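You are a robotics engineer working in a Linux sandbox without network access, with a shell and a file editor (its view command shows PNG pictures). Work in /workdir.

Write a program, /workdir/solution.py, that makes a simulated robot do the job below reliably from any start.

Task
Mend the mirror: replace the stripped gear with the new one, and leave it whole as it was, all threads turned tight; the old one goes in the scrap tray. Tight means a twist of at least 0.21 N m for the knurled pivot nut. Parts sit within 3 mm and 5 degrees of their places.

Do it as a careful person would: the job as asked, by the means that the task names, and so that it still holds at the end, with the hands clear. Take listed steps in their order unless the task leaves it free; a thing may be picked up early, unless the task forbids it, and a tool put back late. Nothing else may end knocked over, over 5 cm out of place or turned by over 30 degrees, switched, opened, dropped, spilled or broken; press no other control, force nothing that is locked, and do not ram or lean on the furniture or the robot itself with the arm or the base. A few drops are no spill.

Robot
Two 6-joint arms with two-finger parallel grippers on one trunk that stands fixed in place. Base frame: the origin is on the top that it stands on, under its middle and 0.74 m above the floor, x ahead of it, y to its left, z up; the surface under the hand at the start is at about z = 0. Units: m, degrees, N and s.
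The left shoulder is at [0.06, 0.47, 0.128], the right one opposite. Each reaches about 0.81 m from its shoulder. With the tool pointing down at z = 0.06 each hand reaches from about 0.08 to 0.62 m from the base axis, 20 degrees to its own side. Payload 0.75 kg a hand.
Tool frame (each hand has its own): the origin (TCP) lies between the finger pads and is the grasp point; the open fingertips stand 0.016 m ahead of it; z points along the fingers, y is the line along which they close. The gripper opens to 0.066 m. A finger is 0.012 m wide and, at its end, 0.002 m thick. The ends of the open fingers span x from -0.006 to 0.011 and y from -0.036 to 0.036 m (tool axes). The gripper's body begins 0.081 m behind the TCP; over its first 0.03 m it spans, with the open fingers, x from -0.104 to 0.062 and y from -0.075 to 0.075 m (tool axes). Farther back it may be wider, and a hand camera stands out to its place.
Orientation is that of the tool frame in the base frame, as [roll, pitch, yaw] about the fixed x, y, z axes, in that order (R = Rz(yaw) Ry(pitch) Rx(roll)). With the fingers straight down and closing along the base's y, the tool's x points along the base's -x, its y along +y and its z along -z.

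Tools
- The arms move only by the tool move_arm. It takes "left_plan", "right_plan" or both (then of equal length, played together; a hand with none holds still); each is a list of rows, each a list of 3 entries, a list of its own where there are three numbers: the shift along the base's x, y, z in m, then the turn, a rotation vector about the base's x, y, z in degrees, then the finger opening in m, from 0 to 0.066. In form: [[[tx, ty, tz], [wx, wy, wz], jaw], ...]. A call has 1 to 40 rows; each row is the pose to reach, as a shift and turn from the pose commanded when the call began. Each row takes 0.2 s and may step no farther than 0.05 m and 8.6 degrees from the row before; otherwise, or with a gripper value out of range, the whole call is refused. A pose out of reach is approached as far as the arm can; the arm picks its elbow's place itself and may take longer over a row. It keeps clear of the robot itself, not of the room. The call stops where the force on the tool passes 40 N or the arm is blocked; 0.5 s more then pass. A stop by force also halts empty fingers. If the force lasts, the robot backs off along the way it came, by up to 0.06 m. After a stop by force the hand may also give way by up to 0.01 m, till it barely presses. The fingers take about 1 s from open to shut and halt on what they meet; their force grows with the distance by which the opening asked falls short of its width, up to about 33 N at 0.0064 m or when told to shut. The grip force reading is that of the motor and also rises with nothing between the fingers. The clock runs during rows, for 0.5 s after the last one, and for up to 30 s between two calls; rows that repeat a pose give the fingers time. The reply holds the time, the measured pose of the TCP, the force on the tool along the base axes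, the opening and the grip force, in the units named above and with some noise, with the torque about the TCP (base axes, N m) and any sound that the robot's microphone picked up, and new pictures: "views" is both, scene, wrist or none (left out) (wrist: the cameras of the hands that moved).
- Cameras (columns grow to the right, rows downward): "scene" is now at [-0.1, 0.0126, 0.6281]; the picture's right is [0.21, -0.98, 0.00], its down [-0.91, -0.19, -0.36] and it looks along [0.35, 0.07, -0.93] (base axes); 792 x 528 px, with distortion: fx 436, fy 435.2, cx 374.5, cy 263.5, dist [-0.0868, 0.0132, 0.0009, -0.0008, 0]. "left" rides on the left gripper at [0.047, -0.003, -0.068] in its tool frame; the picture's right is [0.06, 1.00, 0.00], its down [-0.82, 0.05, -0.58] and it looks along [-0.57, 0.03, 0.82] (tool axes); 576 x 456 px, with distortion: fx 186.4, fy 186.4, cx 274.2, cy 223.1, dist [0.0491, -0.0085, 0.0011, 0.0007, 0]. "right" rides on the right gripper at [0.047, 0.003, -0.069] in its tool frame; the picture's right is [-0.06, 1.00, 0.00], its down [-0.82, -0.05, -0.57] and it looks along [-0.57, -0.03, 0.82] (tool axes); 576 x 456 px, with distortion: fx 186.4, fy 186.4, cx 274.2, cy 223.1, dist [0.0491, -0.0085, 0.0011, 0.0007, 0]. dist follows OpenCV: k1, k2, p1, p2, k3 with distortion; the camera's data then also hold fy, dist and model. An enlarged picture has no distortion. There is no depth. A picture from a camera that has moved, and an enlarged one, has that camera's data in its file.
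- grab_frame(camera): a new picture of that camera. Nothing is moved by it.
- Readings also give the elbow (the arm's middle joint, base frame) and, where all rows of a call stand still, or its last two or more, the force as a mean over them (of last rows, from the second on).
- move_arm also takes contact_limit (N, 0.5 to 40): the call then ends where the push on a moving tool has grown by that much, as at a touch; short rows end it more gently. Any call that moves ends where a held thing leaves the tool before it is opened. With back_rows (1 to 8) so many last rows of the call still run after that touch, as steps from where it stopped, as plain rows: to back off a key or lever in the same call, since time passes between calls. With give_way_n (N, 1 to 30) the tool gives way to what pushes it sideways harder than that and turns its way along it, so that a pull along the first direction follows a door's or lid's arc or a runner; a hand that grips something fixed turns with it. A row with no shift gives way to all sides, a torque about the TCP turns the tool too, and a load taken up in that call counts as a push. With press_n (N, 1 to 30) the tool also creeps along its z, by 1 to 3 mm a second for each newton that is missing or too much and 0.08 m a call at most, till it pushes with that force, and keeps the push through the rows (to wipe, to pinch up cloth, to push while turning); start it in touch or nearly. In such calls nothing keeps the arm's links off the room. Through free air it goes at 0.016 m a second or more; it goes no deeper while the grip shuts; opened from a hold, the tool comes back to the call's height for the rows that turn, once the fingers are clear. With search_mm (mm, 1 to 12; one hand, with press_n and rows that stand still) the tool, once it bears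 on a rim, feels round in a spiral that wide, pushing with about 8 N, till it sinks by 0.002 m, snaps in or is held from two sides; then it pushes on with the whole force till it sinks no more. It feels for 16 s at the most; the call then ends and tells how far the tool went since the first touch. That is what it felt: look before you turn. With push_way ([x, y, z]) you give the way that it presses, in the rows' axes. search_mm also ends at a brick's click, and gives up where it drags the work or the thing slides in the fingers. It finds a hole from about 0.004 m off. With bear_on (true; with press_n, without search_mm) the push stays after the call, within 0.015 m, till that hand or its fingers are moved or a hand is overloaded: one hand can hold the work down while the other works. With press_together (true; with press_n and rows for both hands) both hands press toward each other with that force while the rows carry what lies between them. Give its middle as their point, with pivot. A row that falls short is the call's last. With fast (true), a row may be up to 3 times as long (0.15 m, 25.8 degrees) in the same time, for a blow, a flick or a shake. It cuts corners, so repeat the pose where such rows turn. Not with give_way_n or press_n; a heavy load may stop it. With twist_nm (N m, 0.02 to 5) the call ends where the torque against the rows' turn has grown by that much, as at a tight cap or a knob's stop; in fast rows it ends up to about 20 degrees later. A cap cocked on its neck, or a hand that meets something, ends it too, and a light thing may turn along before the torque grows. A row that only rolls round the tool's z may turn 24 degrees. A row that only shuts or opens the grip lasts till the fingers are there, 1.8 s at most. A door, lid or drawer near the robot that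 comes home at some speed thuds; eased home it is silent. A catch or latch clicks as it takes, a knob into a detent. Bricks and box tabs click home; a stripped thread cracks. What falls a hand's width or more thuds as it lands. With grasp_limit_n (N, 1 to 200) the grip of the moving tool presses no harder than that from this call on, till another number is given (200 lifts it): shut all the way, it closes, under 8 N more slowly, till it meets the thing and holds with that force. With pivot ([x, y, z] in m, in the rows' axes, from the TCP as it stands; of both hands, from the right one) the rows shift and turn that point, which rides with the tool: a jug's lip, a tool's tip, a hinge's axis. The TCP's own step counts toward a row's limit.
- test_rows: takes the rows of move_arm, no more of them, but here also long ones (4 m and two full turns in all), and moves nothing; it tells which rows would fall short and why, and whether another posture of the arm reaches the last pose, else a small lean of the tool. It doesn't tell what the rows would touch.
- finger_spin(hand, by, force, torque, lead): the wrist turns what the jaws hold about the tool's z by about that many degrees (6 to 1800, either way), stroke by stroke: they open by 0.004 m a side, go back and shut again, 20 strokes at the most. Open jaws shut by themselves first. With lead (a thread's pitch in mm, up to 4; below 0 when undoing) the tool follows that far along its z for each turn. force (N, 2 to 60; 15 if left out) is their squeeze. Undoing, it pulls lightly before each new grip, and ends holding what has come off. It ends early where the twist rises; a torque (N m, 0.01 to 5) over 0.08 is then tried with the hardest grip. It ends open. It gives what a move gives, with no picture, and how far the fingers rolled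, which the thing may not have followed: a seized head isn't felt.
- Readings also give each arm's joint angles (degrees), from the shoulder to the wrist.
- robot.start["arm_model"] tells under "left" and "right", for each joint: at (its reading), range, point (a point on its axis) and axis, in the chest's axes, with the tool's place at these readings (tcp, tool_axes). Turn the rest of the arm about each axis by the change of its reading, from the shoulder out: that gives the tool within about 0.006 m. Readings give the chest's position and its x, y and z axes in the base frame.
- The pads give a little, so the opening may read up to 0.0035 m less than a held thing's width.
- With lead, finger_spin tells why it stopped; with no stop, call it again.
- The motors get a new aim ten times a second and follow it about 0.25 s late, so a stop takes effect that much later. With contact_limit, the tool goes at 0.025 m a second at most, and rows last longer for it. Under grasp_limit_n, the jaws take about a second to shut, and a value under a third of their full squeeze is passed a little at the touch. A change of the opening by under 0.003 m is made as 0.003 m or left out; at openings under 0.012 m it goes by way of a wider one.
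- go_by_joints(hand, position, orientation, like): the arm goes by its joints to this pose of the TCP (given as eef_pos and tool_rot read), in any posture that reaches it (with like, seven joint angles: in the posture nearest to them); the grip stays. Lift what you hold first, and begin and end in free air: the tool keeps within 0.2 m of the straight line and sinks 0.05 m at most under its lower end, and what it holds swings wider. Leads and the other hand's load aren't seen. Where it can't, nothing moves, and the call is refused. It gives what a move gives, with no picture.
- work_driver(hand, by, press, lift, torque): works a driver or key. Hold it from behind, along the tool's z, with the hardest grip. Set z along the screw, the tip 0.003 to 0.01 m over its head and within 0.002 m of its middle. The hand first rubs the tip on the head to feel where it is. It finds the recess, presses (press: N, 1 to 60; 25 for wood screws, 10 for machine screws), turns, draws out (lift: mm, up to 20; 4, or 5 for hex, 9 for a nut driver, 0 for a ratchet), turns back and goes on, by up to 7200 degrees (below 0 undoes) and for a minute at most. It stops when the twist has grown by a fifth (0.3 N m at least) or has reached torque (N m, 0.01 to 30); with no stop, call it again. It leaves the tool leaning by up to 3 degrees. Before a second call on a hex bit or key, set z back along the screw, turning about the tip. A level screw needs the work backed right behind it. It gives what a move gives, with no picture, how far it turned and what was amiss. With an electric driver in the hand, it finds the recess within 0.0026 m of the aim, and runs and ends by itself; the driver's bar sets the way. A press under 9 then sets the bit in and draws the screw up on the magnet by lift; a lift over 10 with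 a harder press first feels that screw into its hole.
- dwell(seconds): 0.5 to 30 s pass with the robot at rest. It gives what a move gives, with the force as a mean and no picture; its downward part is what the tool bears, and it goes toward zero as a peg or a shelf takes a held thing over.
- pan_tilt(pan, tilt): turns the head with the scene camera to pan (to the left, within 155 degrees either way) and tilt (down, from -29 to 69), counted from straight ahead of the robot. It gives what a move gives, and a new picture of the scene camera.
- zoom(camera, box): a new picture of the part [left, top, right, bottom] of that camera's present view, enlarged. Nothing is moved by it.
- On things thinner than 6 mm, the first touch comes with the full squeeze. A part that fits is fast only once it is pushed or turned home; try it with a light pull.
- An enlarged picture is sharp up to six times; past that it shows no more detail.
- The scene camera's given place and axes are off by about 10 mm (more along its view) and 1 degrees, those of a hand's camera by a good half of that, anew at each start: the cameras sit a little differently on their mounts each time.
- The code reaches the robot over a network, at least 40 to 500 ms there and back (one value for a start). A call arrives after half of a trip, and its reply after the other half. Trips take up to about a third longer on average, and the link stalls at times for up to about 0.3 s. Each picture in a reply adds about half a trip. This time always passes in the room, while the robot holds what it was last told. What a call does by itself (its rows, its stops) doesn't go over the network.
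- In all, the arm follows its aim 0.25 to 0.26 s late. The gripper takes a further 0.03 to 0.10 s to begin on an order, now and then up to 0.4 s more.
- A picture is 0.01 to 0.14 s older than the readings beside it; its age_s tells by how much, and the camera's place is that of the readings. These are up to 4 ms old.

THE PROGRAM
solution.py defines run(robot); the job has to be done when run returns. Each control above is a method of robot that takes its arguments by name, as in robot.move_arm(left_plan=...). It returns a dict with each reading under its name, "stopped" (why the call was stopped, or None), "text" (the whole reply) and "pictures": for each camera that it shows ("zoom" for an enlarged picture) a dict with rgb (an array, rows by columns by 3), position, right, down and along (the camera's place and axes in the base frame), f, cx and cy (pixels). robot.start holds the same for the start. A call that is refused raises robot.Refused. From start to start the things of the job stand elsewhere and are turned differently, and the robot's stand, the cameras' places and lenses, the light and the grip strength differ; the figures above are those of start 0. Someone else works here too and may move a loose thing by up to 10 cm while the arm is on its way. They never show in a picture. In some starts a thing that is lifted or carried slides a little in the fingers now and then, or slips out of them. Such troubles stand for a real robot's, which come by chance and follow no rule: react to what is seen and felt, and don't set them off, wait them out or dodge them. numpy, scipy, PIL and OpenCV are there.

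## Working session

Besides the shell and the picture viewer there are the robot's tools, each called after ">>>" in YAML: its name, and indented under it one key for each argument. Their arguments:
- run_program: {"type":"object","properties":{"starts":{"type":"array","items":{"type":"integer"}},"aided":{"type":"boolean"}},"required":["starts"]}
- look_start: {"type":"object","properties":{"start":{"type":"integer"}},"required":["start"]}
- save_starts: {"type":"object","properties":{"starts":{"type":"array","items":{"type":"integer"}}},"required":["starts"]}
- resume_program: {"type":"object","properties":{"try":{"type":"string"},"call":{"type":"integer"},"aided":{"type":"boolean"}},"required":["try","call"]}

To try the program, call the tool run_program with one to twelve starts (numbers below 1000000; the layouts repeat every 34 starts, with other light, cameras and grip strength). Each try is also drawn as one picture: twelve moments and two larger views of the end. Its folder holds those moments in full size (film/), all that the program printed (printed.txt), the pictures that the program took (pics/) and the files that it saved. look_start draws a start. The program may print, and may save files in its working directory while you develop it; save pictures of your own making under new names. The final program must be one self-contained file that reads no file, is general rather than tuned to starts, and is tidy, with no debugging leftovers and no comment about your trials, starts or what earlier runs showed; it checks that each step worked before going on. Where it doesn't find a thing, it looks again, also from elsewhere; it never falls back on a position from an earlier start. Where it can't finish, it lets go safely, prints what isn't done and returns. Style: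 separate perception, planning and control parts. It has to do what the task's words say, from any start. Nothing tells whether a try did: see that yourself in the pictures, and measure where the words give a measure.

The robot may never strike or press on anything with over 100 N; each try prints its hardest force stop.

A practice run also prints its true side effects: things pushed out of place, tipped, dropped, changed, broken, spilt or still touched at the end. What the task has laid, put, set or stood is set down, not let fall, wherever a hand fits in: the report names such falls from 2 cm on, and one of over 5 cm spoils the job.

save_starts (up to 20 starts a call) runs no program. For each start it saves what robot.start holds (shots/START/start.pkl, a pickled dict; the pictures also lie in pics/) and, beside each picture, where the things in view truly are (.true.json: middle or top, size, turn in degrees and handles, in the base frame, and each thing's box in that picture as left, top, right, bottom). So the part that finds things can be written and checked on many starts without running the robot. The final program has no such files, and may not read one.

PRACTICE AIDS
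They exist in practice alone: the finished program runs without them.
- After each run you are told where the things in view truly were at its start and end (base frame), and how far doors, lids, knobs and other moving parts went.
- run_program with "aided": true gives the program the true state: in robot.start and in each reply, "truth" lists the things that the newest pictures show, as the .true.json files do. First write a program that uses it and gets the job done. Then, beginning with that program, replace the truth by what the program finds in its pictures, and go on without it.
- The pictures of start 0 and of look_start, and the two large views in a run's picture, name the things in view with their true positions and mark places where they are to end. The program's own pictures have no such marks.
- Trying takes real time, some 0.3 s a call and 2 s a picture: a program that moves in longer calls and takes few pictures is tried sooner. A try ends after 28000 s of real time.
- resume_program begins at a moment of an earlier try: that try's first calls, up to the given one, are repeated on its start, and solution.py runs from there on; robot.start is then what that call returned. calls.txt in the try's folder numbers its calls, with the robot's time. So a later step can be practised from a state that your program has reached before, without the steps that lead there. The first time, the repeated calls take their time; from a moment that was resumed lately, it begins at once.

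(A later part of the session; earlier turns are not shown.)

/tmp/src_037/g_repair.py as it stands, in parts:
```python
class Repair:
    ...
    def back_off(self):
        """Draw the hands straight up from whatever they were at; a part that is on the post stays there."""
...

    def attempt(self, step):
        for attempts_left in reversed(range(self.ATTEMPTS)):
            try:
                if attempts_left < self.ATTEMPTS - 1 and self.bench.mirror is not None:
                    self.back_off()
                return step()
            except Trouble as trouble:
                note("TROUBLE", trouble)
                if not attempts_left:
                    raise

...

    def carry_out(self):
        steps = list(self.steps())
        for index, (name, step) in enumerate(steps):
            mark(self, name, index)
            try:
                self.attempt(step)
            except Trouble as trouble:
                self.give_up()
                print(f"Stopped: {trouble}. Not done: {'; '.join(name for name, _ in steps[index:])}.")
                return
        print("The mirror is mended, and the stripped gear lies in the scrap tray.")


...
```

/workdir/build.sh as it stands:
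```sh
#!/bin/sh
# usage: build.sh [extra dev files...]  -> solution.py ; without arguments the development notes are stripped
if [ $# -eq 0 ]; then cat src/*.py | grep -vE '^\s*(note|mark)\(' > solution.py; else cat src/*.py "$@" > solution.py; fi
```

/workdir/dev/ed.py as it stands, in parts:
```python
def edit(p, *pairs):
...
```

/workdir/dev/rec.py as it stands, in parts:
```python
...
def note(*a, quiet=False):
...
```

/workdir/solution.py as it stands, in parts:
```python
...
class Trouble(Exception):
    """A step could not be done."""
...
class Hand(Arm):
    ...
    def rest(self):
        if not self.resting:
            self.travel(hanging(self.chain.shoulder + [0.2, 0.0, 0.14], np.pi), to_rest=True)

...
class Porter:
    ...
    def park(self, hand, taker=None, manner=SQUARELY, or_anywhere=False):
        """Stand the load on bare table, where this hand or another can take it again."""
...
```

```bash
cd /workdir && cat src/c1_edges.py src/c2_models.py
```

```text
# ======================================================================================
# Perception
# ======================================================================================

class Shot:
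    """A picture with its lens, the camera's pose, and a mask of what is not the robot's hand."""

    def __init__(self, picture, frame=None):
        self.rgb = np.asarray(picture["rgb"])
        self.size = np.array(self.rgb.shape[1::-1])
        self.focal = np.array([picture["f"], picture.get("fy", picture["f"])], float)
        self.middle = np.array([picture["cx"], picture["cy"]], float)
        self.dist = np.array(picture.get("dist", np.zeros(5)), float)
        self.frame = self.given_frame(picture) if frame is None else frame
        self.free = np.ones(self.rgb.shape[:2], bool)
        level = max(60.0, float(np.percentile(self.rgb, 92)))
        self.tone = cv2.GaussianBlur(np.sqrt(self.rgb.astype(np.float32) / level + 0.01), (0, 0), 0.8)

    @staticmethod
    def given_frame(picture):
        left, _, right = np.linalg.svd(np.c_[picture["right"], picture["down"], picture["along"]])
        return pose(picture["position"], left @ right)

    @property
    def eye(self):
        return self.frame[:3, 3]

    def within(self, frame):
        """The same shot with its pose given in another frame."""
        shot = copy(self)
        shot.frame = inverse(frame) @ self.frame
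        return shot

    def without(self, solids, margin=0.0):
        """The same shot with these solids left out."""
        shot = copy(self)
        shot.mask_out(*(solid.grown(margin).corners for solid in solids))
        return shot

    def mask_out(self, *hulls):
        """Leave out the pixels that the convex hulls of these sets of points cover."""
        covered = np.zeros(self.free.shape, np.uint8)
        for points in hulls:
            if ((points - self.eye) @ self.frame[:3, 2]).min() > 0.005:
                corners = np.rint(np.clip(self.project(points), -3000, 3000)).astype(np.int32)
                cv2.fillConvexPoly(covered, cv2.convexHull(corners), 1)
        self.free = self.free & (cv2.dilate(covered, np.ones((7, 7), np.uint8)) == 0)

    def project(self, points):
        local = (np.asarray(points, float) - self.eye) @ self.frame[:3, :3]
        depth = np.maximum(local[..., 2], 1e-4)
        x, y = local[..., 0] / depth, local[..., 1] / depth
        if self.dist.any():
            k1, k2, p1, p2 = self.dist[:4]
            r = np.minimum(x * x + y * y, 5.0)
            gain = 1 + k1 * r + k2 * r * r
            x, y = (x * gain + 2 * p1 * x * y + p2 * (r + 2 * x * x),
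                    y * gain + 2 * p2 * x * y + p1 * (r + 2 * y * y))
        return np.stack([x, y], -1) * self.focal + self.middle

    def rays(self, pixels):
        lens = np.array([[self.focal[0], 0, self.middle[0]], [0, self.focal[1], self.middle[1]], [0, 0, 1]])
        flat = cv2.undistortPoints(np.array(pixels, float).reshape(-1, 1, 2), lens, self.dist).reshape(-1, 2)
        return np.c_[flat, np.ones(len(flat))] @ self.frame[:3, :3].T

    def on_level(self, pixels, height):
        """Where the pixels' rays meet a horizontal plane."""
        rays = self.rays(pixels)
        return self.eye + rays * ((height - self.eye[2]) / np.minimum(rays[:, 2], -1e-3))[:, None]

    def cells(self, pixels):
        """Row and column indices of pixels, held inside the picture."""
        whole = np.clip(np.rint(pixels), 0, self.size - 1).astype(int)
        return whole[..., 1], whole[..., 0]

    def shows(self, pixels, border=3):
        inside = np.all((pixels > border) & (pixels < self.size - 1 - border), -1)
        return inside & self.free[self.cells(pixels)]

    def sample(self, image, pixels):
        pixels = np.clip(pixels, -1e4, 1e4).astype(np.float32)
        return cv2.remap(image, pixels[..., 0], pixels[..., 1], cv2.INTER_LINEAR,
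                         borderMode=cv2.BORDER_REPLICATE)

    def trace(self, outline):
        """Pixels of an outline's samples, and the unit normals of its image there."""
        pixels = self.project(outline[:, :3])
        along = unit(self.project(outline[:, :3] + 1e-5 * outline[:, 3:6]) - pixels)
        return pixels, np.c_[-along[:, 1], along[:, 0]]

    def edges_near(self, pixels, normals, shades, reach):
        """For each pixel, the offset along its normal to the likeliest edge, and its strength."""
        steps = np.arange(-reach - 1, reach + 1.01, 0.5)
        along = np.c_[normals[:, 1], -normals[:, 0]]
        lines = pixels[:, None] + steps[:, None] * normals[:, None]
        profile = sum(self.sample(self.tone, lines + side * along[:, None]) for side in (-1.5, 0, 1.5)) / 3
        slope, steps = profile[:, 2:] - profile[:, :-2], steps[1:-1]
        strength = np.linalg.norm(slope, axis=2)
        strength[slope.sum(2) * shades[:, None] < 0] = 0
        peak = np.zeros(strength.shape, bool)
        peak[:, 1:-1] = (strength[:, 1:-1] >= strength[:, 2:]) & (strength[:, 1:-1] > strength[:, :-2])
        merit = np.sqrt(strength) * np.exp(-0.5 * (steps / (0.7 * reach)) ** 2) * peak
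        best = np.clip(merit.argmax(1), 1, len(steps) - 2)
        rows = np.arange(len(best))
        before, at, after = (strength[rows, best + k] for k in (-1, 0, 1))
        refine = 0.25 * (before - after) / np.minimum(before - 2 * at + after, -1e-9)
        return steps[best] + np.clip(refine, -0.5, 0.5), at * peak[rows, best]

    def slopes(self, blur):
        """Brightness gradient of the picture, softly capped, for a search that tolerates offsets."""
        grey = cv2.GaussianBlur(self.tone.mean(2), (0, 0), blur)
        slope = np.stack([cv2.Sobel(grey, cv2.CV_32F, 1, 0), cv2.Sobel(grey, cv2.CV_32F, 0, 1)], -1)
        slope *= blur / 8
        return slope / (np.linalg.norm(slope, axis=2, keepdims=True) + 0.03) * self.free[..., None]


@dataclass
class Fit:
    """A pose found in pictures; support is the share of the visible outline that lies on edges."""
    frame: np.ndarray
    support: float
    seen: int

    @property
    def merit(self):
        return self.support * self.seen / (self.seen + 20)


FAINTEST_EDGE = 0.02


def visible_edges(shot, outline_of, frame):
    """The samples of a thing's outline that the shot can show: outline, pixels and normals."""
    outline = moved_outline(frame, outline_of(place(inverse(frame), shot.eye)))
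    pixels, normals = shot.trace(outline)
    shown = shot.shows(pixels)
    return outline[shown], pixels[shown], normals[shown]


def fit_outline(views, start, spread, reaches, expected=None):
    """Refine a pose until the outlines lie on the pictures' edges.

    views holds (shot, outline_of) pairs, where outline_of gives the outline that an eye
    at some place in the thing's frame sees. spread is how far the pose may be from the
    expected one, in turn and shift; reaches are the search widths in pixels, round by round.
    """
    frame, expected = start, start if expected is None else expected
    stiffness = np.diag(np.asarray(spread, float) ** -2)
    hits = []
    for reach in reaches:
        slopes, offsets, hits = [], [], []
        for shot, outline_of in views:
            outline, pixels, normals = visible_edges(shot, outline_of, frame)
            if not len(outline):
                continue
            offset, strength = shot.edges_near(pixels, normals, outline[:, 6], reach)
            found = strength > FAINTEST_EDGE
            pull = np.stack([((shot.project(outline[:, :3] + 1e-5 * axis) - pixels) * normals).sum(1)
                             for axis in np.eye(3)], 1) / 1e-5
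            slopes.append(np.c_[np.cross(outline[:, :3] - frame[:3, 3], pull), pull][found])
            offsets.append(offset[found])
            hits.append(found & (abs(offset) < 1.2))
        if not slopes:
            return Fit(frame, 0.0, 0)
        slopes, offsets, step = np.vstack(slopes), np.concatenate(offsets), np.zeros(6)
        away = difference(frame, expected)
        for scale in np.maximum(reach * np.array([0.5, 0.35, 0.25, 0.2]), 0.5):
            weights = 1 / (1 + ((offsets - slopes @ step) / scale) ** 2) / (2 * scale) ** 2
            step = np.linalg.solve(slopes.T @ (weights[:, None] * slopes) + stiffness,
                                   slopes.T @ (weights * offsets) - stiffness @ away)
        frame = nudged(frame, step)
    hits = np.concatenate(hits)
    return Fit(frame, float(hits.mean()), len(hits))


def best_shifts(shot, outline_of, frame, shifts, count, blur=2.0, slopes=None):
    """The few shifts of a pose, far apart in the picture, at which its outline best meets edges."""
    outline = moved_outline(frame, outline_of(place(inverse(frame), shot.eye)))
    outline = outline[::max(1, len(outline) // 160)]
    normals = shot.trace(outline)[1]
    pixels = shot.project(outline[None, :, :3] + shifts[:, None])
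    slopes = shot.slopes(blur) if slopes is None else slopes
    across = (slopes[shot.cells(pixels)] * normals).sum(2)
    shown = shot.shows(pixels)
    merits = (np.where(outline[:, 6] == 0, 0.6 * abs(across), across * outline[:, 6]) * shown).sum(1)
    merits = merits / (shown.sum(1) + 0.25 * len(outline))
    probes, chosen = pixels[:, ::len(outline) // 6], []
    for _ in range(count):
        best = int(merits.argmax())
        chosen.append((float(merits[best]), shifted(frame, shifts[best])))
        merits = np.where(abs(probes - probes[best]).max((1, 2)) < 2.5 * blur, -1, merits)
    return chosen


def search_outline(shot, outline_of, guesses, within, spread, blur=2.5):
    """Fits of an outline, best first, within some distance sideways and in height of any of several guesses."""
    step = max(within[0] / 40, 0.8 * blur * length(shot.eye - guesses[0][:3, 3]) / shot.focal[0])
    across = np.arange(-within[0], within[0] + step / 2, step)
    shifts, slopes = grid(across, across, np.unique([-within[1], 0, within[1]])), shot.slopes(blur)
    starts = [start for guess in guesses for start in best_shifts(shot, outline_of, guess, shifts, 2, blur, slopes)]
    starts.sort(key=lambda start: -start[0])
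    fits = [fit_outline([(shot, outline_of)], start, spread, (10, 7, 5, 3, 2, 2)) for _, start in starts[:6]]
    return sorted(fits, key=lambda fit: -fit.merit)


# ---- The hand as its own camera sees it ----------------------------------------------

def finger_outline(gap):
    """The fingers' edges against the background, in the tool frame."""
    edges = []
    for side in (-1, 1):
        near = np.array([TIP_NEAR, side * gap / 2, TIP_AHEAD])
        far = np.array([TIP_FAR, side * gap / 2, TIP_AHEAD])
        back, ridge = FINGER_BACK * [1, side, 1], FINGER_RIDGE * [1, side, 1]
        outer = near + [0, side * TIP_THICKNESS, 0]
        edges += [segment(near - [0.001, 0, 0], far + [0.001, 0, 0], 8, side),
                  segment(far + 0.001 * back, far + 0.045 * back, 30, side),
                  segment(outer + 0.001 * ridge, outer + 0.025 * ridge, 24, -side)]
    return np.vstack(edges)


def mask_fingers(shot, tool, gap):
    slices = [np.vstack([finger_corners(gap, depth), finger_corners(gap, depth + 0.005)])
              for depth in np.arange(0, 0.061, 0.005)]
    shot.mask_out(*(place(tool, corners * [1, side, 1]) for corners in slices for side in (-1, 1)))


def find_fingers(shots, gaps):
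    """Where the tool frame truly lies, from shots whose poses are given in the supposed tool frame."""
    views = [(shot, lambda eye, gap=gap: finger_outline(gap)) for shot, gap in zip(shots, gaps)]
    across = np.arange(-0.016, 0.0161, 0.001)
    shifts = grid(across, across, np.arange(-0.028, 0.0281, 0.002)) @ shots[0].frame[:3, :3].T
    starts = [start for view in views for _, start in best_shifts(*view, np.eye(4), shifts, 4, blur=3.0)]
    best = Fit(np.eye(4), 0.0, 0)
    for _ in range(3):
        fits = [fit_outline(views, start, [0.012] * 3 + [0.01] * 3, (14, 10, 7, 5, 3, 2, 2), np.eye(4))
                for start in starts]
        best = max([best, *fits], key=lambda fit: fit.support)
        starts = [shifted(best.frame, step) for step in 0.003 * np.vstack([np.eye(3), -np.eye(3)])]
    return best

# ---- The mirror and its parts --------------------------------------------------------

def part_outline(part, eye, teeth=True):
    """The edges of a part that an eye at this place in its frame sees."""
    if part is COVER:
        return box_outline(part.body, eye, 0.002)
    if eye[2] < part.height / 2:
        return moved_outline(part.flip, part_outline(part, place(part.flip, eye), teeth))
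    core = Solid.drum(0.0, 0.0, part.radius - 0.0004, 0.0, part.height - 0.0008)
    rise = (eye[2] - part.height) / np.hypot(*eye[:2]).clip(1e-6)
    edges = []
    for radius, depth in part.rims if rise > 0.1 else ():
        rim = circle(radius, part.height - depth, 48)
        if depth > 0.0 and part is not SPRING:
            facing = unit(rim[:, :2]) @ unit(eye[:2]) * (1 if radius > 0.012 else -1)
            rim = rim[facing > -0.3]
        edges.append(rim)
    if part.teeth and rise > 0.5:
        return np.vstack(edges + [teeth_outline(part) if teeth else circle(part.radius - 0.001, part.height, 48)])
    if part.teeth or rise <= 0.1:
        edges.append(unhidden(circle(part.radius, part.height - 0.0005, 64), eye, [core]))
    edges.append(unhidden(circle(part.radius, 0.0005, 64), eye, [core]))
    if np.hypot(*eye[:2]) > 1.2 * part.radius:
        for side in (-1, 1):
            angle = np.arctan2(eye[1], eye[0]) + side * np.arccos(part.radius / np.hypot(*eye[:2]))
            foot = about_z(angle) @ [part.radius, 0, 0]
            edges.append(segment(foot, foot + part.height * UP, round(part.height / 0.002)))
    return np.vstack(edges)


def teeth_outline(gear):
    pitch = 2 * np.pi / gear.teeth
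    tooth = ((0.0179, -0.36), (0.0202, -0.14), (0.0202, 0.14), (0.0179, 0.36))
    return polygon([about_z((index + share) * pitch) @ [radius, 0, gear.height]
                    for index in range(gear.teeth) for radius, share in tooth], 0.002)


def mirror_outline(eye, mounted):
    """The edges of the mirror's plate and drive that an eye sees, with these parts on it."""
    corners = np.array([about_z(angle) @ [0, 0.0058, 0] for angle in np.arange(6) * 60 * DEG])
    edges = [box_outline(PLATE, eye, 0.005), box_outline(BRACKET, eye, 0.005, creases=True)]
    edges += [polygon(bolt + corners, 0.002, 1) for bolt in BOLTS]
    solids = [*MIRROR_BODY, *(part.body.moved(part.mounted) for part in mounted if part is not COVER)]
    if COVER in mounted:
        cover = COVER.body.moved(COVER.mounted)
        outline = box_outline(cover, eye, 0.003)
        edges.append(outline[outline[:, 2] > 0.075])
        solids.append(Solid(cover.frame, cover.half - 0.002))
    else:
        deck = rectangle(-0.031, 0.060, 0.0291, 0.0594, 0.004)
        edges += [deck[deck[:, 0] < 0.059],
                  rectangle(-0.0247, 0.0535, 0.0246, 0.0668, 0.004),
                  rectangle(-0.0217, 0.0519, 0.0218, 0.0668, 0.004),
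                  circle(POST_RADIUS, POST_TOP, 24)]
    return unhidden(np.vstack(edges), eye, solids)


def fit_part(shots, part, start, spread, reaches, expected=None):
    """Refine a part's pose; the teeth of a gear are tried in several positions."""
    views = [(shot, lambda eye: part_outline(part, eye)) for shot in shots]
    expected = start if expected is None else expected
    fits = [fit_outline(views, start @ upright([0, 0, 0], phase), spread, reaches,
                        expected @ upright([0, 0, 0], phase)) for phase in part.phases]
    return max(fits, key=lambda fit: fit.support)


def face_tones(shot, cover, axis, side):
    """The picture's tones on one face of the cover at this pose; None if too little of that face shows."""
    body = COVER.body.moved(cover)
    points, eye = grid(*[np.linspace(-0.75, 0.75, 7)] * 3) * body.half, place(inverse(body.frame), shot.eye)
    points[:, axis] = side * body.half[axis]
    pixels = shot.project(place(body.frame, points))
    pixels = pixels[shot.shows(pixels)]
    if len(pixels) < 0.2 * len(points) or side * eye[axis] - body.half[axis] < 0.1 * length(eye):
        return None
    return shot.tone[shot.cells(pixels)].mean(1)


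def has_plain_top(shot, cover):
    """Whether the uppermost face of the cover at this pose is all of one tone, as it has to be."""
    tones = face_tones(shot, cover, *plumb_axis(cover))
    return tones is not None and np.ptp(np.percentile(tones, [5, 95])) < 0.15


def is_reversed(shot, cover):
    """Whether the cover's black hollow shows where this pose has its top, or its top where the hollow should be."""
    for side in (1, -1):
        tones = face_tones(shot, cover, 2, side)
        if tones is not None:
            return (np.median(tones) < 0.25) == (side > 0)
    return False


def best_fit(fits, guess):
    return max(fits, key=lambda fit: fit.merit, default=Fit(guess, 0.0, 0))


def fits_near(shot, part, guesses, within, tilt):
    """Fits of a part within some distance of any of several guesses, which may be tilted by some angle."""
    spread = [tilt, tilt, 0.1, 0.02, 0.02, 0.008]
    rough = search_outline(shot, partial(part_outline, part, teeth=False), guesses, (within, 0.008), spread)
    starts = [guesses[0], *(fit.frame for fit in rough)]
    fits = [fit_part([shot], part, start, spread, (10, 7, 5, 3, 2, 2)) for start in starts]
    return [fit for fit in fits if part is not COVER or has_plain_top(shot, fit.frame)]


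def find_part(shot, part, guess, within):
    """The best fit of a part near a guess, which also tells how and at what height it rests."""
    askew = not np.allclose(squared(guess), guess[:3, :3], atol=1e-4)
    rolled = part is not COVER and not is_upright(guess)
    turns = sorted(np.arange(-75, 91, 15) * DEG, key=abs) if rolled or part is COVER else [0.0]
    guesses = [spun(guess, angle, part.middle) for angle in turns]
    height, lowest = place(guess, part.middle)[2], -0.022 if rolled else -0.009
    best = best_fit([fit for fit in fits_near(shot, part, guesses, within, 0.1 if askew or rolled else 0.02)
                     if lowest < place(fit.frame, part.middle)[2] - height < 0.013], guess)
    if part is COVER and best.seen and is_reversed(shot, best.frame):
        best.frame = best.frame @ part.flip
    middle, axes = place(best.frame, part.middle), best.frame[:3, :3] if askew else squared(best.frame)
    if rolled:
        # From the side, a part's size tells its distance badly; the surface under it tells more.
        middle = shot.on_level(shot.project(middle), height)[0]
    return Fit(pose(middle - axes @ part.middle, axes), best.support, best.seen)


def green_share(shot, points):
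    return Colours(shot).green[shot.cells(shot.project(points))].mean()


def convincing(shot, part, fit):
    """A fit's pose if it is good enough to be the part, else None. The spring is told by its colour as well."""
    if part is SPRING:
        coils = place(fit.frame, part.middle + 0.85 * (part.points - part.middle))
        note("green", float(green_share(shot, coils)))
        return fit.frame if fit.merit > 0.5 * part.likeness and green_share(shot, coils) > 0.35 else None
    return fit.frame if fit.merit > 0.68 * part.likeness else None


def recognise(shot, part, spot, within):
    """A part's pose if it shows near a spot, in any of the ways that it can rest; else None."""
    fits = []
    for stance in part.stances:
        fits.append(find_part(shot, part, part.resting(spot, stance), within))
        note("search", part.name, fits[-1], part.resting(spot, stance), spot)
        if fits[-1].merit > 0.8 * part.likeness:
            break
    return convincing(shot, part, best_fit(fits, None))


def find_on_plate(shot, mirror, part):
    """A part's pose if it stands on the mirror's plate beside the drive; else None."""
    spots = place(mirror, grid([-0.04, 0.0, 0.04, 0.08], [-0.05, 0.05], [PLATE.top]))
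    best = best_fit([find_part(shot, part, upright(spot), 0.02) for spot in spots], mirror)
    note("on plate", part.name, best)
    return convincing(shot, part, best)


def find_loose_cover(shot, mirror):
    """The cover's pose if it has come down on the drive, however askew; else None."""
    seat = mirror @ raised(COVER.mounted, 0.006)
    tips = [np.zeros(3), *(15 * DEG * np.vstack([np.eye(3)[:2], -np.eye(3)[:2]]))]
    guesses = [seat @ pose(0.06 * length(tip) * UP, about_z(angle) @ turn(tip))
               for tip in tips for angle in np.array([0, -15, 15, -30, 30]) * DEG]
    fit = best_fit(fits_near(shot, COVER, guesses, 0.03, 0.1), seat)
    note("loose cover", fit, seat)
    return fit.frame if fit.support > 0.62 else None


def fit_held(shot, part, grip):
    """A held part's pose, from a shot given in the tool's frame; between the pads it may slide and swing."""
    spread = [0.012, 0.05, 0.05, 0.004, 0.0005, 0.004]
    fit = fit_part([shot], part, grip, spread, (12, 8, 6, 4, 3, 2))
    far, good = (0.014, 0.85) if part is COVER else (0.008, 0.62)
    slides = grid(np.arange(-far, far + 1e-4, 0.0005), [0.0], np.arange(-far, far + 1e-4, 0.001))
    for swing in np.array([0, -8, 8, -16, 16]) * DEG:
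        if fit.support > good:
            break
        swung = nudged(grip, np.array([0, swing, 0, 0, 0, 0]))
        for _, start in best_shifts(shot, lambda eye: part_outline(part, eye, teeth=False), swung, slides, 2, 3.0):
            other = fit_part([shot], part, start, spread, (8, 6, 4, 3, 2))
            fit = other if other.support > fit.support + 0.04 else fit
    return fit


SEATED_WITHIN = 0.003


def shows_spring_top(shot, mirror):
    """Whether the green of the spring's top coil shows all round the post."""
    coil = unhidden(circle(0.0123, SPRING.seat + 0.021, 36), place(inverse(mirror), shot.eye), [THREAD])
    return green_share(shot, place(mirror, coil[:, :3])) > 0.65


def height_on_post(shot, mirror, part):
    """How high a part sits on the post, going by the edges of its top; None if it does not show there."""
    def top_outline(eye, height):
        outline = part_outline(part, eye)
        post = [solid.moved(pose([0, 0, -height])) for solid in (SHANK, THREAD)]
        return outline if part is COVER else unhidden(outline[outline[:, 2] > part.height - 0.002], eye, post)

    if part in (SPRING, NUT) and shows_spring_top(shot, mirror):
        return SPRING.seat if part is SPRING else None
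    if part is SPRING:
        return None
    spread = [0.03] * 3 + [0.003] * 3 if part is COVER else [0.005, 0.005, 0.1, 0.0007, 0.0007, 0.002]
    matches = [(0.0, None)]
    for height, phase in product(np.arange(part.seat, POST_TOP + 0.001, 0.003), part.phases):
        start = mirror @ raised(part.mounted, height - part.seat) @ upright([0, 0, 0], phase)
        fit = fit_outline([(shot, partial(top_outline, height=height))], start, spread, (12, 8, 5, 3, 2, 2))
        found, share = inverse(mirror) @ fit.frame, fit.support * min(1.0, fit.seen / 40)
        if length((found - part.mounted)[:2, 3]) < 0.004:
            seated = abs(found[2, 3] - part.seat) < SEATED_WITHIN and share > 0.55
            matches.append((1.4 * share, part.seat) if seated else (share, found[2, 3]))
    share, height = max(matches, key=lambda match: match[0])
    note("on post", part.name, share, height and round(1e3 * (height - part.seat), 1))
    return height if share > (0.3 if part is NUT else 0.75) else None


def fit_mirror(shots, start, mounted):
    views = [(shot, lambda eye: mirror_outline(eye, mounted)) for shot in shots]
    return fit_outline(views, start, [0.03] * 3 + [0.015] * 3, (10, 7, 5, 3, 2, 2))


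def find_mirror(shot, guess, mounted):
    """The best fit of the mirror within a few centimetres of a guess."""
    guesses = [guess @ upright([0, 0, 0], angle * DEG) for angle in (-6, -3, 0, 3, 6)]
    spread = [0.012, 0.012, 0.03] + [0.015] * 3
    return search_outline(shot, partial(mirror_outline, mounted=mounted), guesses, (0.05, 0.02), spread)[0]


def mirror_creases(eye, mounted):
    """The plate's bevel and the bracket's inner face, which from aside show better than their silhouettes."""
    corners = [(-0.084, y, z) for y, z in ((-0.058, 0.02), (-0.058, 0.078), (0.058, 0.078), (0.058, 0.02))]
    edges = [segment(*ends, count, -1) for *ends, count in zip(corners, corners[1:], (14, 29, 14))]
    solids = [solid for solid in MIRROR_BODY if solid is not SAIL] + [part.body.moved(part.mounted) for part in mounted]
    return unhidden(np.vstack([*edges, rectangle(-0.109, 0.0993, 0.061, 0.011, 0.005)]), eye, solids)


def find_mirror_from_hand(shot, known, mounted, doubt):
    """The mirror as a hand's camera sees it. The camera is turned by some degrees, and shifted within a doubt."""
    camera, spread = pose(shot.eye), np.r_[[2.5 * DEG] * 3, doubt]
    mirror = inverse(camera) @ known

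    def outline_of(eye):
        eye = place(inverse(mirror), eye)
        return moved_outline(mirror, np.vstack([mirror_outline(eye, mounted), mirror_creases(eye, mounted)]))

    shifts, slopes = grid(*[np.linspace(-2, 2, 21) * doubt[0]] * 2, [0.0]), shot.slopes(2.5)
    starts = [best_shifts(shot, outline_of, pose(shot.eye, turn(vector)), shifts, 1, 2.5, slopes)[0]
              for vector in grid(*[np.arange(-6, 7, 3) * DEG] * 3)]
    starts.sort(key=lambda start: -start[0])
    fits = [fit_outline([(shot, outline_of)], start, spread, (10, 7, 5, 3, 2, 2), camera) for _, start in starts[:12]]
    best = max(fits, key=lambda fit: fit.merit - 0.003 * length(difference(fit.frame, camera) / spread) ** 2)
    return Fit(best.frame @ mirror, best.support, best.seen)
```

```bash
cd /workdir && sed -n 1,103p src/c3_scene.py; sed -n 136,170p src/c3_scene.py; cat dev/drop.py
```

```text
# ---- The bench as a whole ------------------------------------------------------------

WORK_AREA = grid(np.arange(-0.12, 0.481, 0.02), np.arange(-0.44, 0.441, 0.02), [0.0])


class Colours:
    """Masks of a wide view's pixels, told apart by how their colour differs from the table's."""

    def __init__(self, shot):
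        logs = np.log(cv2.GaussianBlur(shot.rgb.astype(np.float32), (0, 0), 1.0) + 8)
        pixels = shot.project(WORK_AREA[abs(WORK_AREA[:, 0] - 0.11) < 0.18])
        pixels = pixels[shot.shows(pixels)]
        samples = logs[shot.cells(pixels)] if len(pixels) > 30 else logs.reshape(-1, 3)
        samples = samples[samples.sum(1) >= np.median(samples.sum(1))]
        red, green, blue = np.moveaxis(logs - np.median(samples, 0), 2, 0)
        warmth, light = red - blue, (red + green + blue) / 3
        self.warmth = warmth
        shadowed = cv2.morphologyEx(light, cv2.MORPH_BLACKHAT, np.ones((9, 9))) > 0.22
        self.table = (warmth > -0.11) & (warmth < 0.25) & (light > -0.75) & ~shadowed
        self.print = (cv2.dilate(((warmth < -0.11) & (light > -0.35)).astype(np.uint8), np.ones((5, 5))) > 0) & shadowed
        self.blue = (red - green < -0.3) & (blue > green)
        self.red = red - green > 0.7
        self.gold = (warmth > 0.45) & (green - blue > 1.2 * (red - green))
        self.green = (green - red > 0.3) & (green - blue > 0.05)


def blobs(shot, mask, height):
    """The patches of a mask near the work area, largest first, each as its area and its points on a level."""
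    labels, _ = ndimage.label(mask & shot.free)
    found = []
    for index, box in enumerate(ndimage.find_objects(labels), 1):
        rows, columns = np.nonzero(labels[box] == index)
        if len(rows) >= 6:
            pixels = np.c_[columns + box[1].start, rows + box[0].start]
            points = shot.on_level(pixels[::1 + len(rows) // 500], height)
            way = points.mean(0) - shot.eye
            area = len(rows) * (way @ shot.frame[:3, 2]) ** 3 / abs(way[2]) / shot.focal.prod()
            if np.all(abs(points.mean(0) - WORK_AREA.mean(0)) < [0.40, 0.62, 1.0]):
                found.append((float(area), points))
    return sorted(found, key=lambda blob: -blob[0])


def best_match(shot, places, headings, probes):
    """Of many poses on the table, the one at which sets of a thing's points best lie on their masks.

    probes gives, for a pose, the pairs of points and mask. Returns the share that match, and the pose.
    """
    best = (0.0, None)
    for heading in headings:
        shares = []
        for points, mask in probes(upright(places.mean(0), heading)):
            pixels = shot.project(places[:, None] + points @ about_z(heading).T)
            shown = shot.shows(pixels)
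            shares.append((mask[shot.cells(pixels)] & shown).sum(1) / (shown.sum(1) + 2))
        shares = np.mean(shares, 0)
        if shares.max() > best[0]:
            best = (float(shares.max()), upright(places[shares.argmax()], heading))
    return best


def spot_mirror(shot, mounted):
    """The mirror's pose in a wide view, found by way of its blue head; None if it does not show."""
    fits = []
    for area, points in blobs(shot, Colours(shot).blue, 0.14)[:2]:
        long_way = np.linalg.svd(points - points.mean(0), full_matrices=False)[2][0]
        for way in (long_way, -long_way) if area > 0.002 else ():
            guess = upright(points.mean(0) * [1, 1, 0] - 0.17 * way, np.arctan2(way[1], way[0]))
            fits.append(find_mirror(shot, guess, mounted))
    best = max(fits, key=lambda fit: fit.support, default=None)
    note("spot mirror", [round(f.support, 2) for f in fits])
    return best.frame if best and best.support > 0.45 else None


def spot_tray(shot, mirror):
    """The red tray's pose, or None. The mirror's head is left out, since it reflects the tray."""
    red, shot = Colours(shot).red, shot.without([HEAD.moved(mirror)])

    def probes(frame):
        eye = place(inverse(frame), shot.eye)
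        return [(box_outline(Solid(TRAY.frame, TRAY.half + [margin, margin, 0]), eye, 0.007)[:, :3], mask)
                for margin, mask in ((-0.014, red), (-0.006, red), (0.004, ~red), (0.012, ~red))]

    patches = [points for area, points in blobs(shot, red, 0.02) if area > 0.001]
    if not patches:
        return None
    across = np.arange(-0.056, 0.057, 0.008)
    _, frame = best_match(shot, patches[0].mean(0) * [1, 1, 0] + grid(across, across, [0.0]),
                          np.arange(0, 180, 10) * DEG, probes)
    share, frame = best_match(shot, frame[:3, 3] + grid(across, across, [0.0]) / 4,
                              heading_of(frame) + np.arange(-9, 10, 3) * DEG, probes)
    note("spot tray", share)
    return frame if share > 0.75 else None


def board_outline(eye):
    """The edges of the leaflet and the lines between its panels."""
    across = [segment([0, -0.21, z], [0, 0.21, z], count) for z, count in ((0.0, 60), (0.142, 30))]
    upward = [segment([0, y, 0], [0, y, 0.25], 40 if abs(y) > 0.2 else 15) for y in (-0.21, -0.103, 0, 0.103, 0.21)]
    return moved_outline(pose(axes=about_y(BOARD_LEAN)), np.vstack(across + upward))


        drops = np.ma.median(drops, 1).filled(0.0) * (drops.count(1) > 25)
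        if drops.max() > steepest:
            steepest, edge = drops.max(), frame @ pose([outward[drops.argmax() + 2], 0, 0])
    note("edge", float(steepest))
    return edge


def spot_bare_table(shot, solids):
    """For each place of the work area: 1 if it is bare table, -1 if something unknown shows there, 0 if hidden."""
    table = cv2.morphologyEx(Colours(shot).table.astype(np.uint8), cv2.MORPH_CLOSE, np.ones((3, 3))) > 0
    around = np.vstack([circle(radius, 0.0, 14)[:, :3] for radius in (0.008, 0.020, 0.032)])
    pixels = shot.project(WORK_AREA[:, None] + around)
    shown = shot.without(solids, 0.012).shows(pixels)
    return np.where((shown & ~table[shot.cells(pixels)]).any(1), -1, shown.all(1))


def spot_likely_places(shot, part, solids):
    """Places, likeliest first, where a wide view shows something like a part apart from the known solids."""
    colours = Colours(shot)
    strange = cv2.morphologyEx((~colours.table).astype(np.uint8), cv2.MORPH_CLOSE, np.ones((7, 7))) > 0
    mask = {NEW_GEAR: colours.gold, SPRING: colours.green}.get(part, strange)
    size = 4 * part.body.half[0] * part.body.half[1]
    found = [(abs(np.log(area / size)) + np.ptp(points, axis=0).max() / np.sqrt(area), points.mean(0))
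             for area, points in blobs(shot.without(solids, 0.004), mask, part.height / 2) if 0.08 < area / size < 4]
    return [middle * [1, 1, 0] for _, middle in sorted(found, key=lambda blob: blob[0])]

# ---------------- dev: induced drops ----------------
DROPS = dict(at=None, used=set(), rng=None, chance=globals().get('CHANCE', lambda tag: 0.22))
_rise = Hand.rise
def _armed_rise(self, *a, **k):
    if DROPS['rng'] is None: DROPS['rng'] = np.random.default_rng(int(self.lens.rgb[::9, ::9].sum()) + globals().get('SEED', 0))
    r = DROPS['rng']
    if self.load is not None and TAG[0] not in DROPS['used']:
        DROPS['used'].add(TAG[0])
        if r.random() < DROPS['chance'](TAG[0]): DROPS['at'] = self.link.readings['clock'] + r.uniform(0.8, 4.0)
    return _rise(self, *a, **k)
Hand.rise = _armed_rise
_feel = Hand.feel_down
def _unarmed(self, *a, **k):
    DROPS['at'] = None
    return _feel(self, *a, **k)
Hand.feel_down = _unarmed
_send = Arm.send
def _dropping(self, aims, **o):
    if self.load is not None and DROPS['at'] is not None:
        k = max(0, int((DROPS['at'] - self.link.readings['clock']) / .2) - 5)
        if k < min(len(aims), 34):
            DROPS['at'] = None; batch = (aims + [aims[-1]] * 4)[:k + 4]; plan = self.plan_for(batch); self.jaw = min(WIDE_OPEN, 2 * self.load.radius + .008)
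            for row in plan[self.name + '_plan'][k:]: row[2] = self.jaw
            self.link.call('move_arm', **plan); self.aim = batch[-1]; self.anchored = False
            here = place(inverse(self.bench.mirror), (self.pose @ self.grip)[:3, 3]); note('DROP', self.load.name, 'near', here.round(3))
            DROPS['last'] = self.load
            return 'dropped'
    return _send(self, aims, **o)
Arm.send = _dropping
_locate = Repair.locate
def _located(self, part):
    try:
        _locate(self, part)
    finally:
        if DROPS.pop('last', None) is part:
            seen = [t for l in LOG[::-1][:40] for t in l[2].get('truth') or [] if t['name'].endswith(part.name)]
            true = place(inverse(self.bench.mirror), seen[0]['centre']).round(3) if seen else None
            mine = 'post' if part in self.bench.mounted else place(inverse(self.bench.mirror) @ self.bench.lying[part], part.height / 2 * UP).round(3) if part in self.bench.lying else None
            line = 'FELL %s true %s size %s found %s' % (part.name, true, seen and seen[0].get('size'), mine); note(line); print(line)
Repair.locate = _located
```

```bash
cd /workdir && cat > /tmp/e3.py <<'E'
exec(open('dev/ed.py').read())
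edit('src/g_repair.py',
(('    def attempt(self, step):','    def carry_out'),'''    def attempt(self, step, attempts=ATTEMPTS):
        """Do a step, backing off and trying again after trouble; a fit to a poor picture may fail as a sum, too."""
        for attempt in range(attempts):
            try:
                if attempt and self.bench.mirror is not None:
                    self.back_off()
                return step()
            except (Trouble, ValueError, LookupError) as trouble:
                note("TROUBLE", trouble if isinstance(trouble, Trouble) else "EXC " + __import__("traceback").format_exc())
                last = trouble
        raise Trouble(last)

    def put_away(self, hand):
        if hand.load is not None:
            self.porter.park(hand)
        hand.rest()

    def give_up(self):
        """Set down what the hands hold, and take them out of the way."""
        if self.bench.mirror is not None:
            for step in (self.back_off, *(partial(self.put_away, hand) for hand in self.hands)):
                with suppress(Trouble):
                    self.attempt(step, 3)

'''))
edit('src/g_repair.py',('"""Do a step, backing off and trying again after trouble; a fit to a poor picture may fail as a sum, too."""','"""Do a step, backing off and trying again after trouble or after a fit that broke down on a poor picture."""'))
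E
python /tmp/e3.py; cat > /tmp/lint.py <<'E'
import ast,re,collections
s=open('/workdir/solution.py').read(); t=ast.parse(s)
print('lines',s.count('\n'),'long',[i+1 for i,l in enumerate(s.split('\n')) if len(l)>120])
words=collections.Counter(re.findall(r'[A-Za-z_]\w*',s)); defs=set()
for n in ast.walk(t):
    if isinstance(n,(ast.FunctionDef,ast.ClassDef)): defs.add(n.name)
    elif isinstance(n,ast.Name) and isinstance(n.ctx,ast.Store): defs.add(n.id)
    elif isinstance(n,ast.Attribute) and isinstance(n.ctx,ast.Store): defs.add(n.attr)
    elif isinstance(n,ast.alias): defs.add((n.asname or n.name))
print('once',sorted(d for d in defs if words[d]<2))
for f in ast.walk(t):
    if isinstance(f,ast.FunctionDef):
        st={n.id for n in ast.walk(f) if isinstance(n,ast.Name) and isinstance(n.ctx,ast.Store)}|{a.arg for a in f.args.args}; ld={n.id for n in ast.walk(f) if isinstance(n,ast.Name) and isinstance(n.ctx,ast.Load)}
        u=st-ld-{'_','self','cls'}
        if u: print('unused in',f.name,u)
print('dev words',re.findall(r'\b(?:note|mark|truth|pickle|open)\(',s))
E
./build.sh; python /tmp/lint.py; sh /tmp/mk.sh "0" "29"; ./build.sh dev/rec.py dev/drop.py
```

```text
lines 2596 long []
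once []
unused in board_outline {'eye'}
dev words []
0 OK  [0.14 0.1 ] calls 169 tests 3 rows 963 room -0 put on the new gea stroke 220 risk 6.2 edge 85 10s 
29 OK  [0.14 0.21] calls 201 tests 7 rows 1232 room -0 put on the new gea stroke 220 FELT risk 18.7 edge 28 45s 
```

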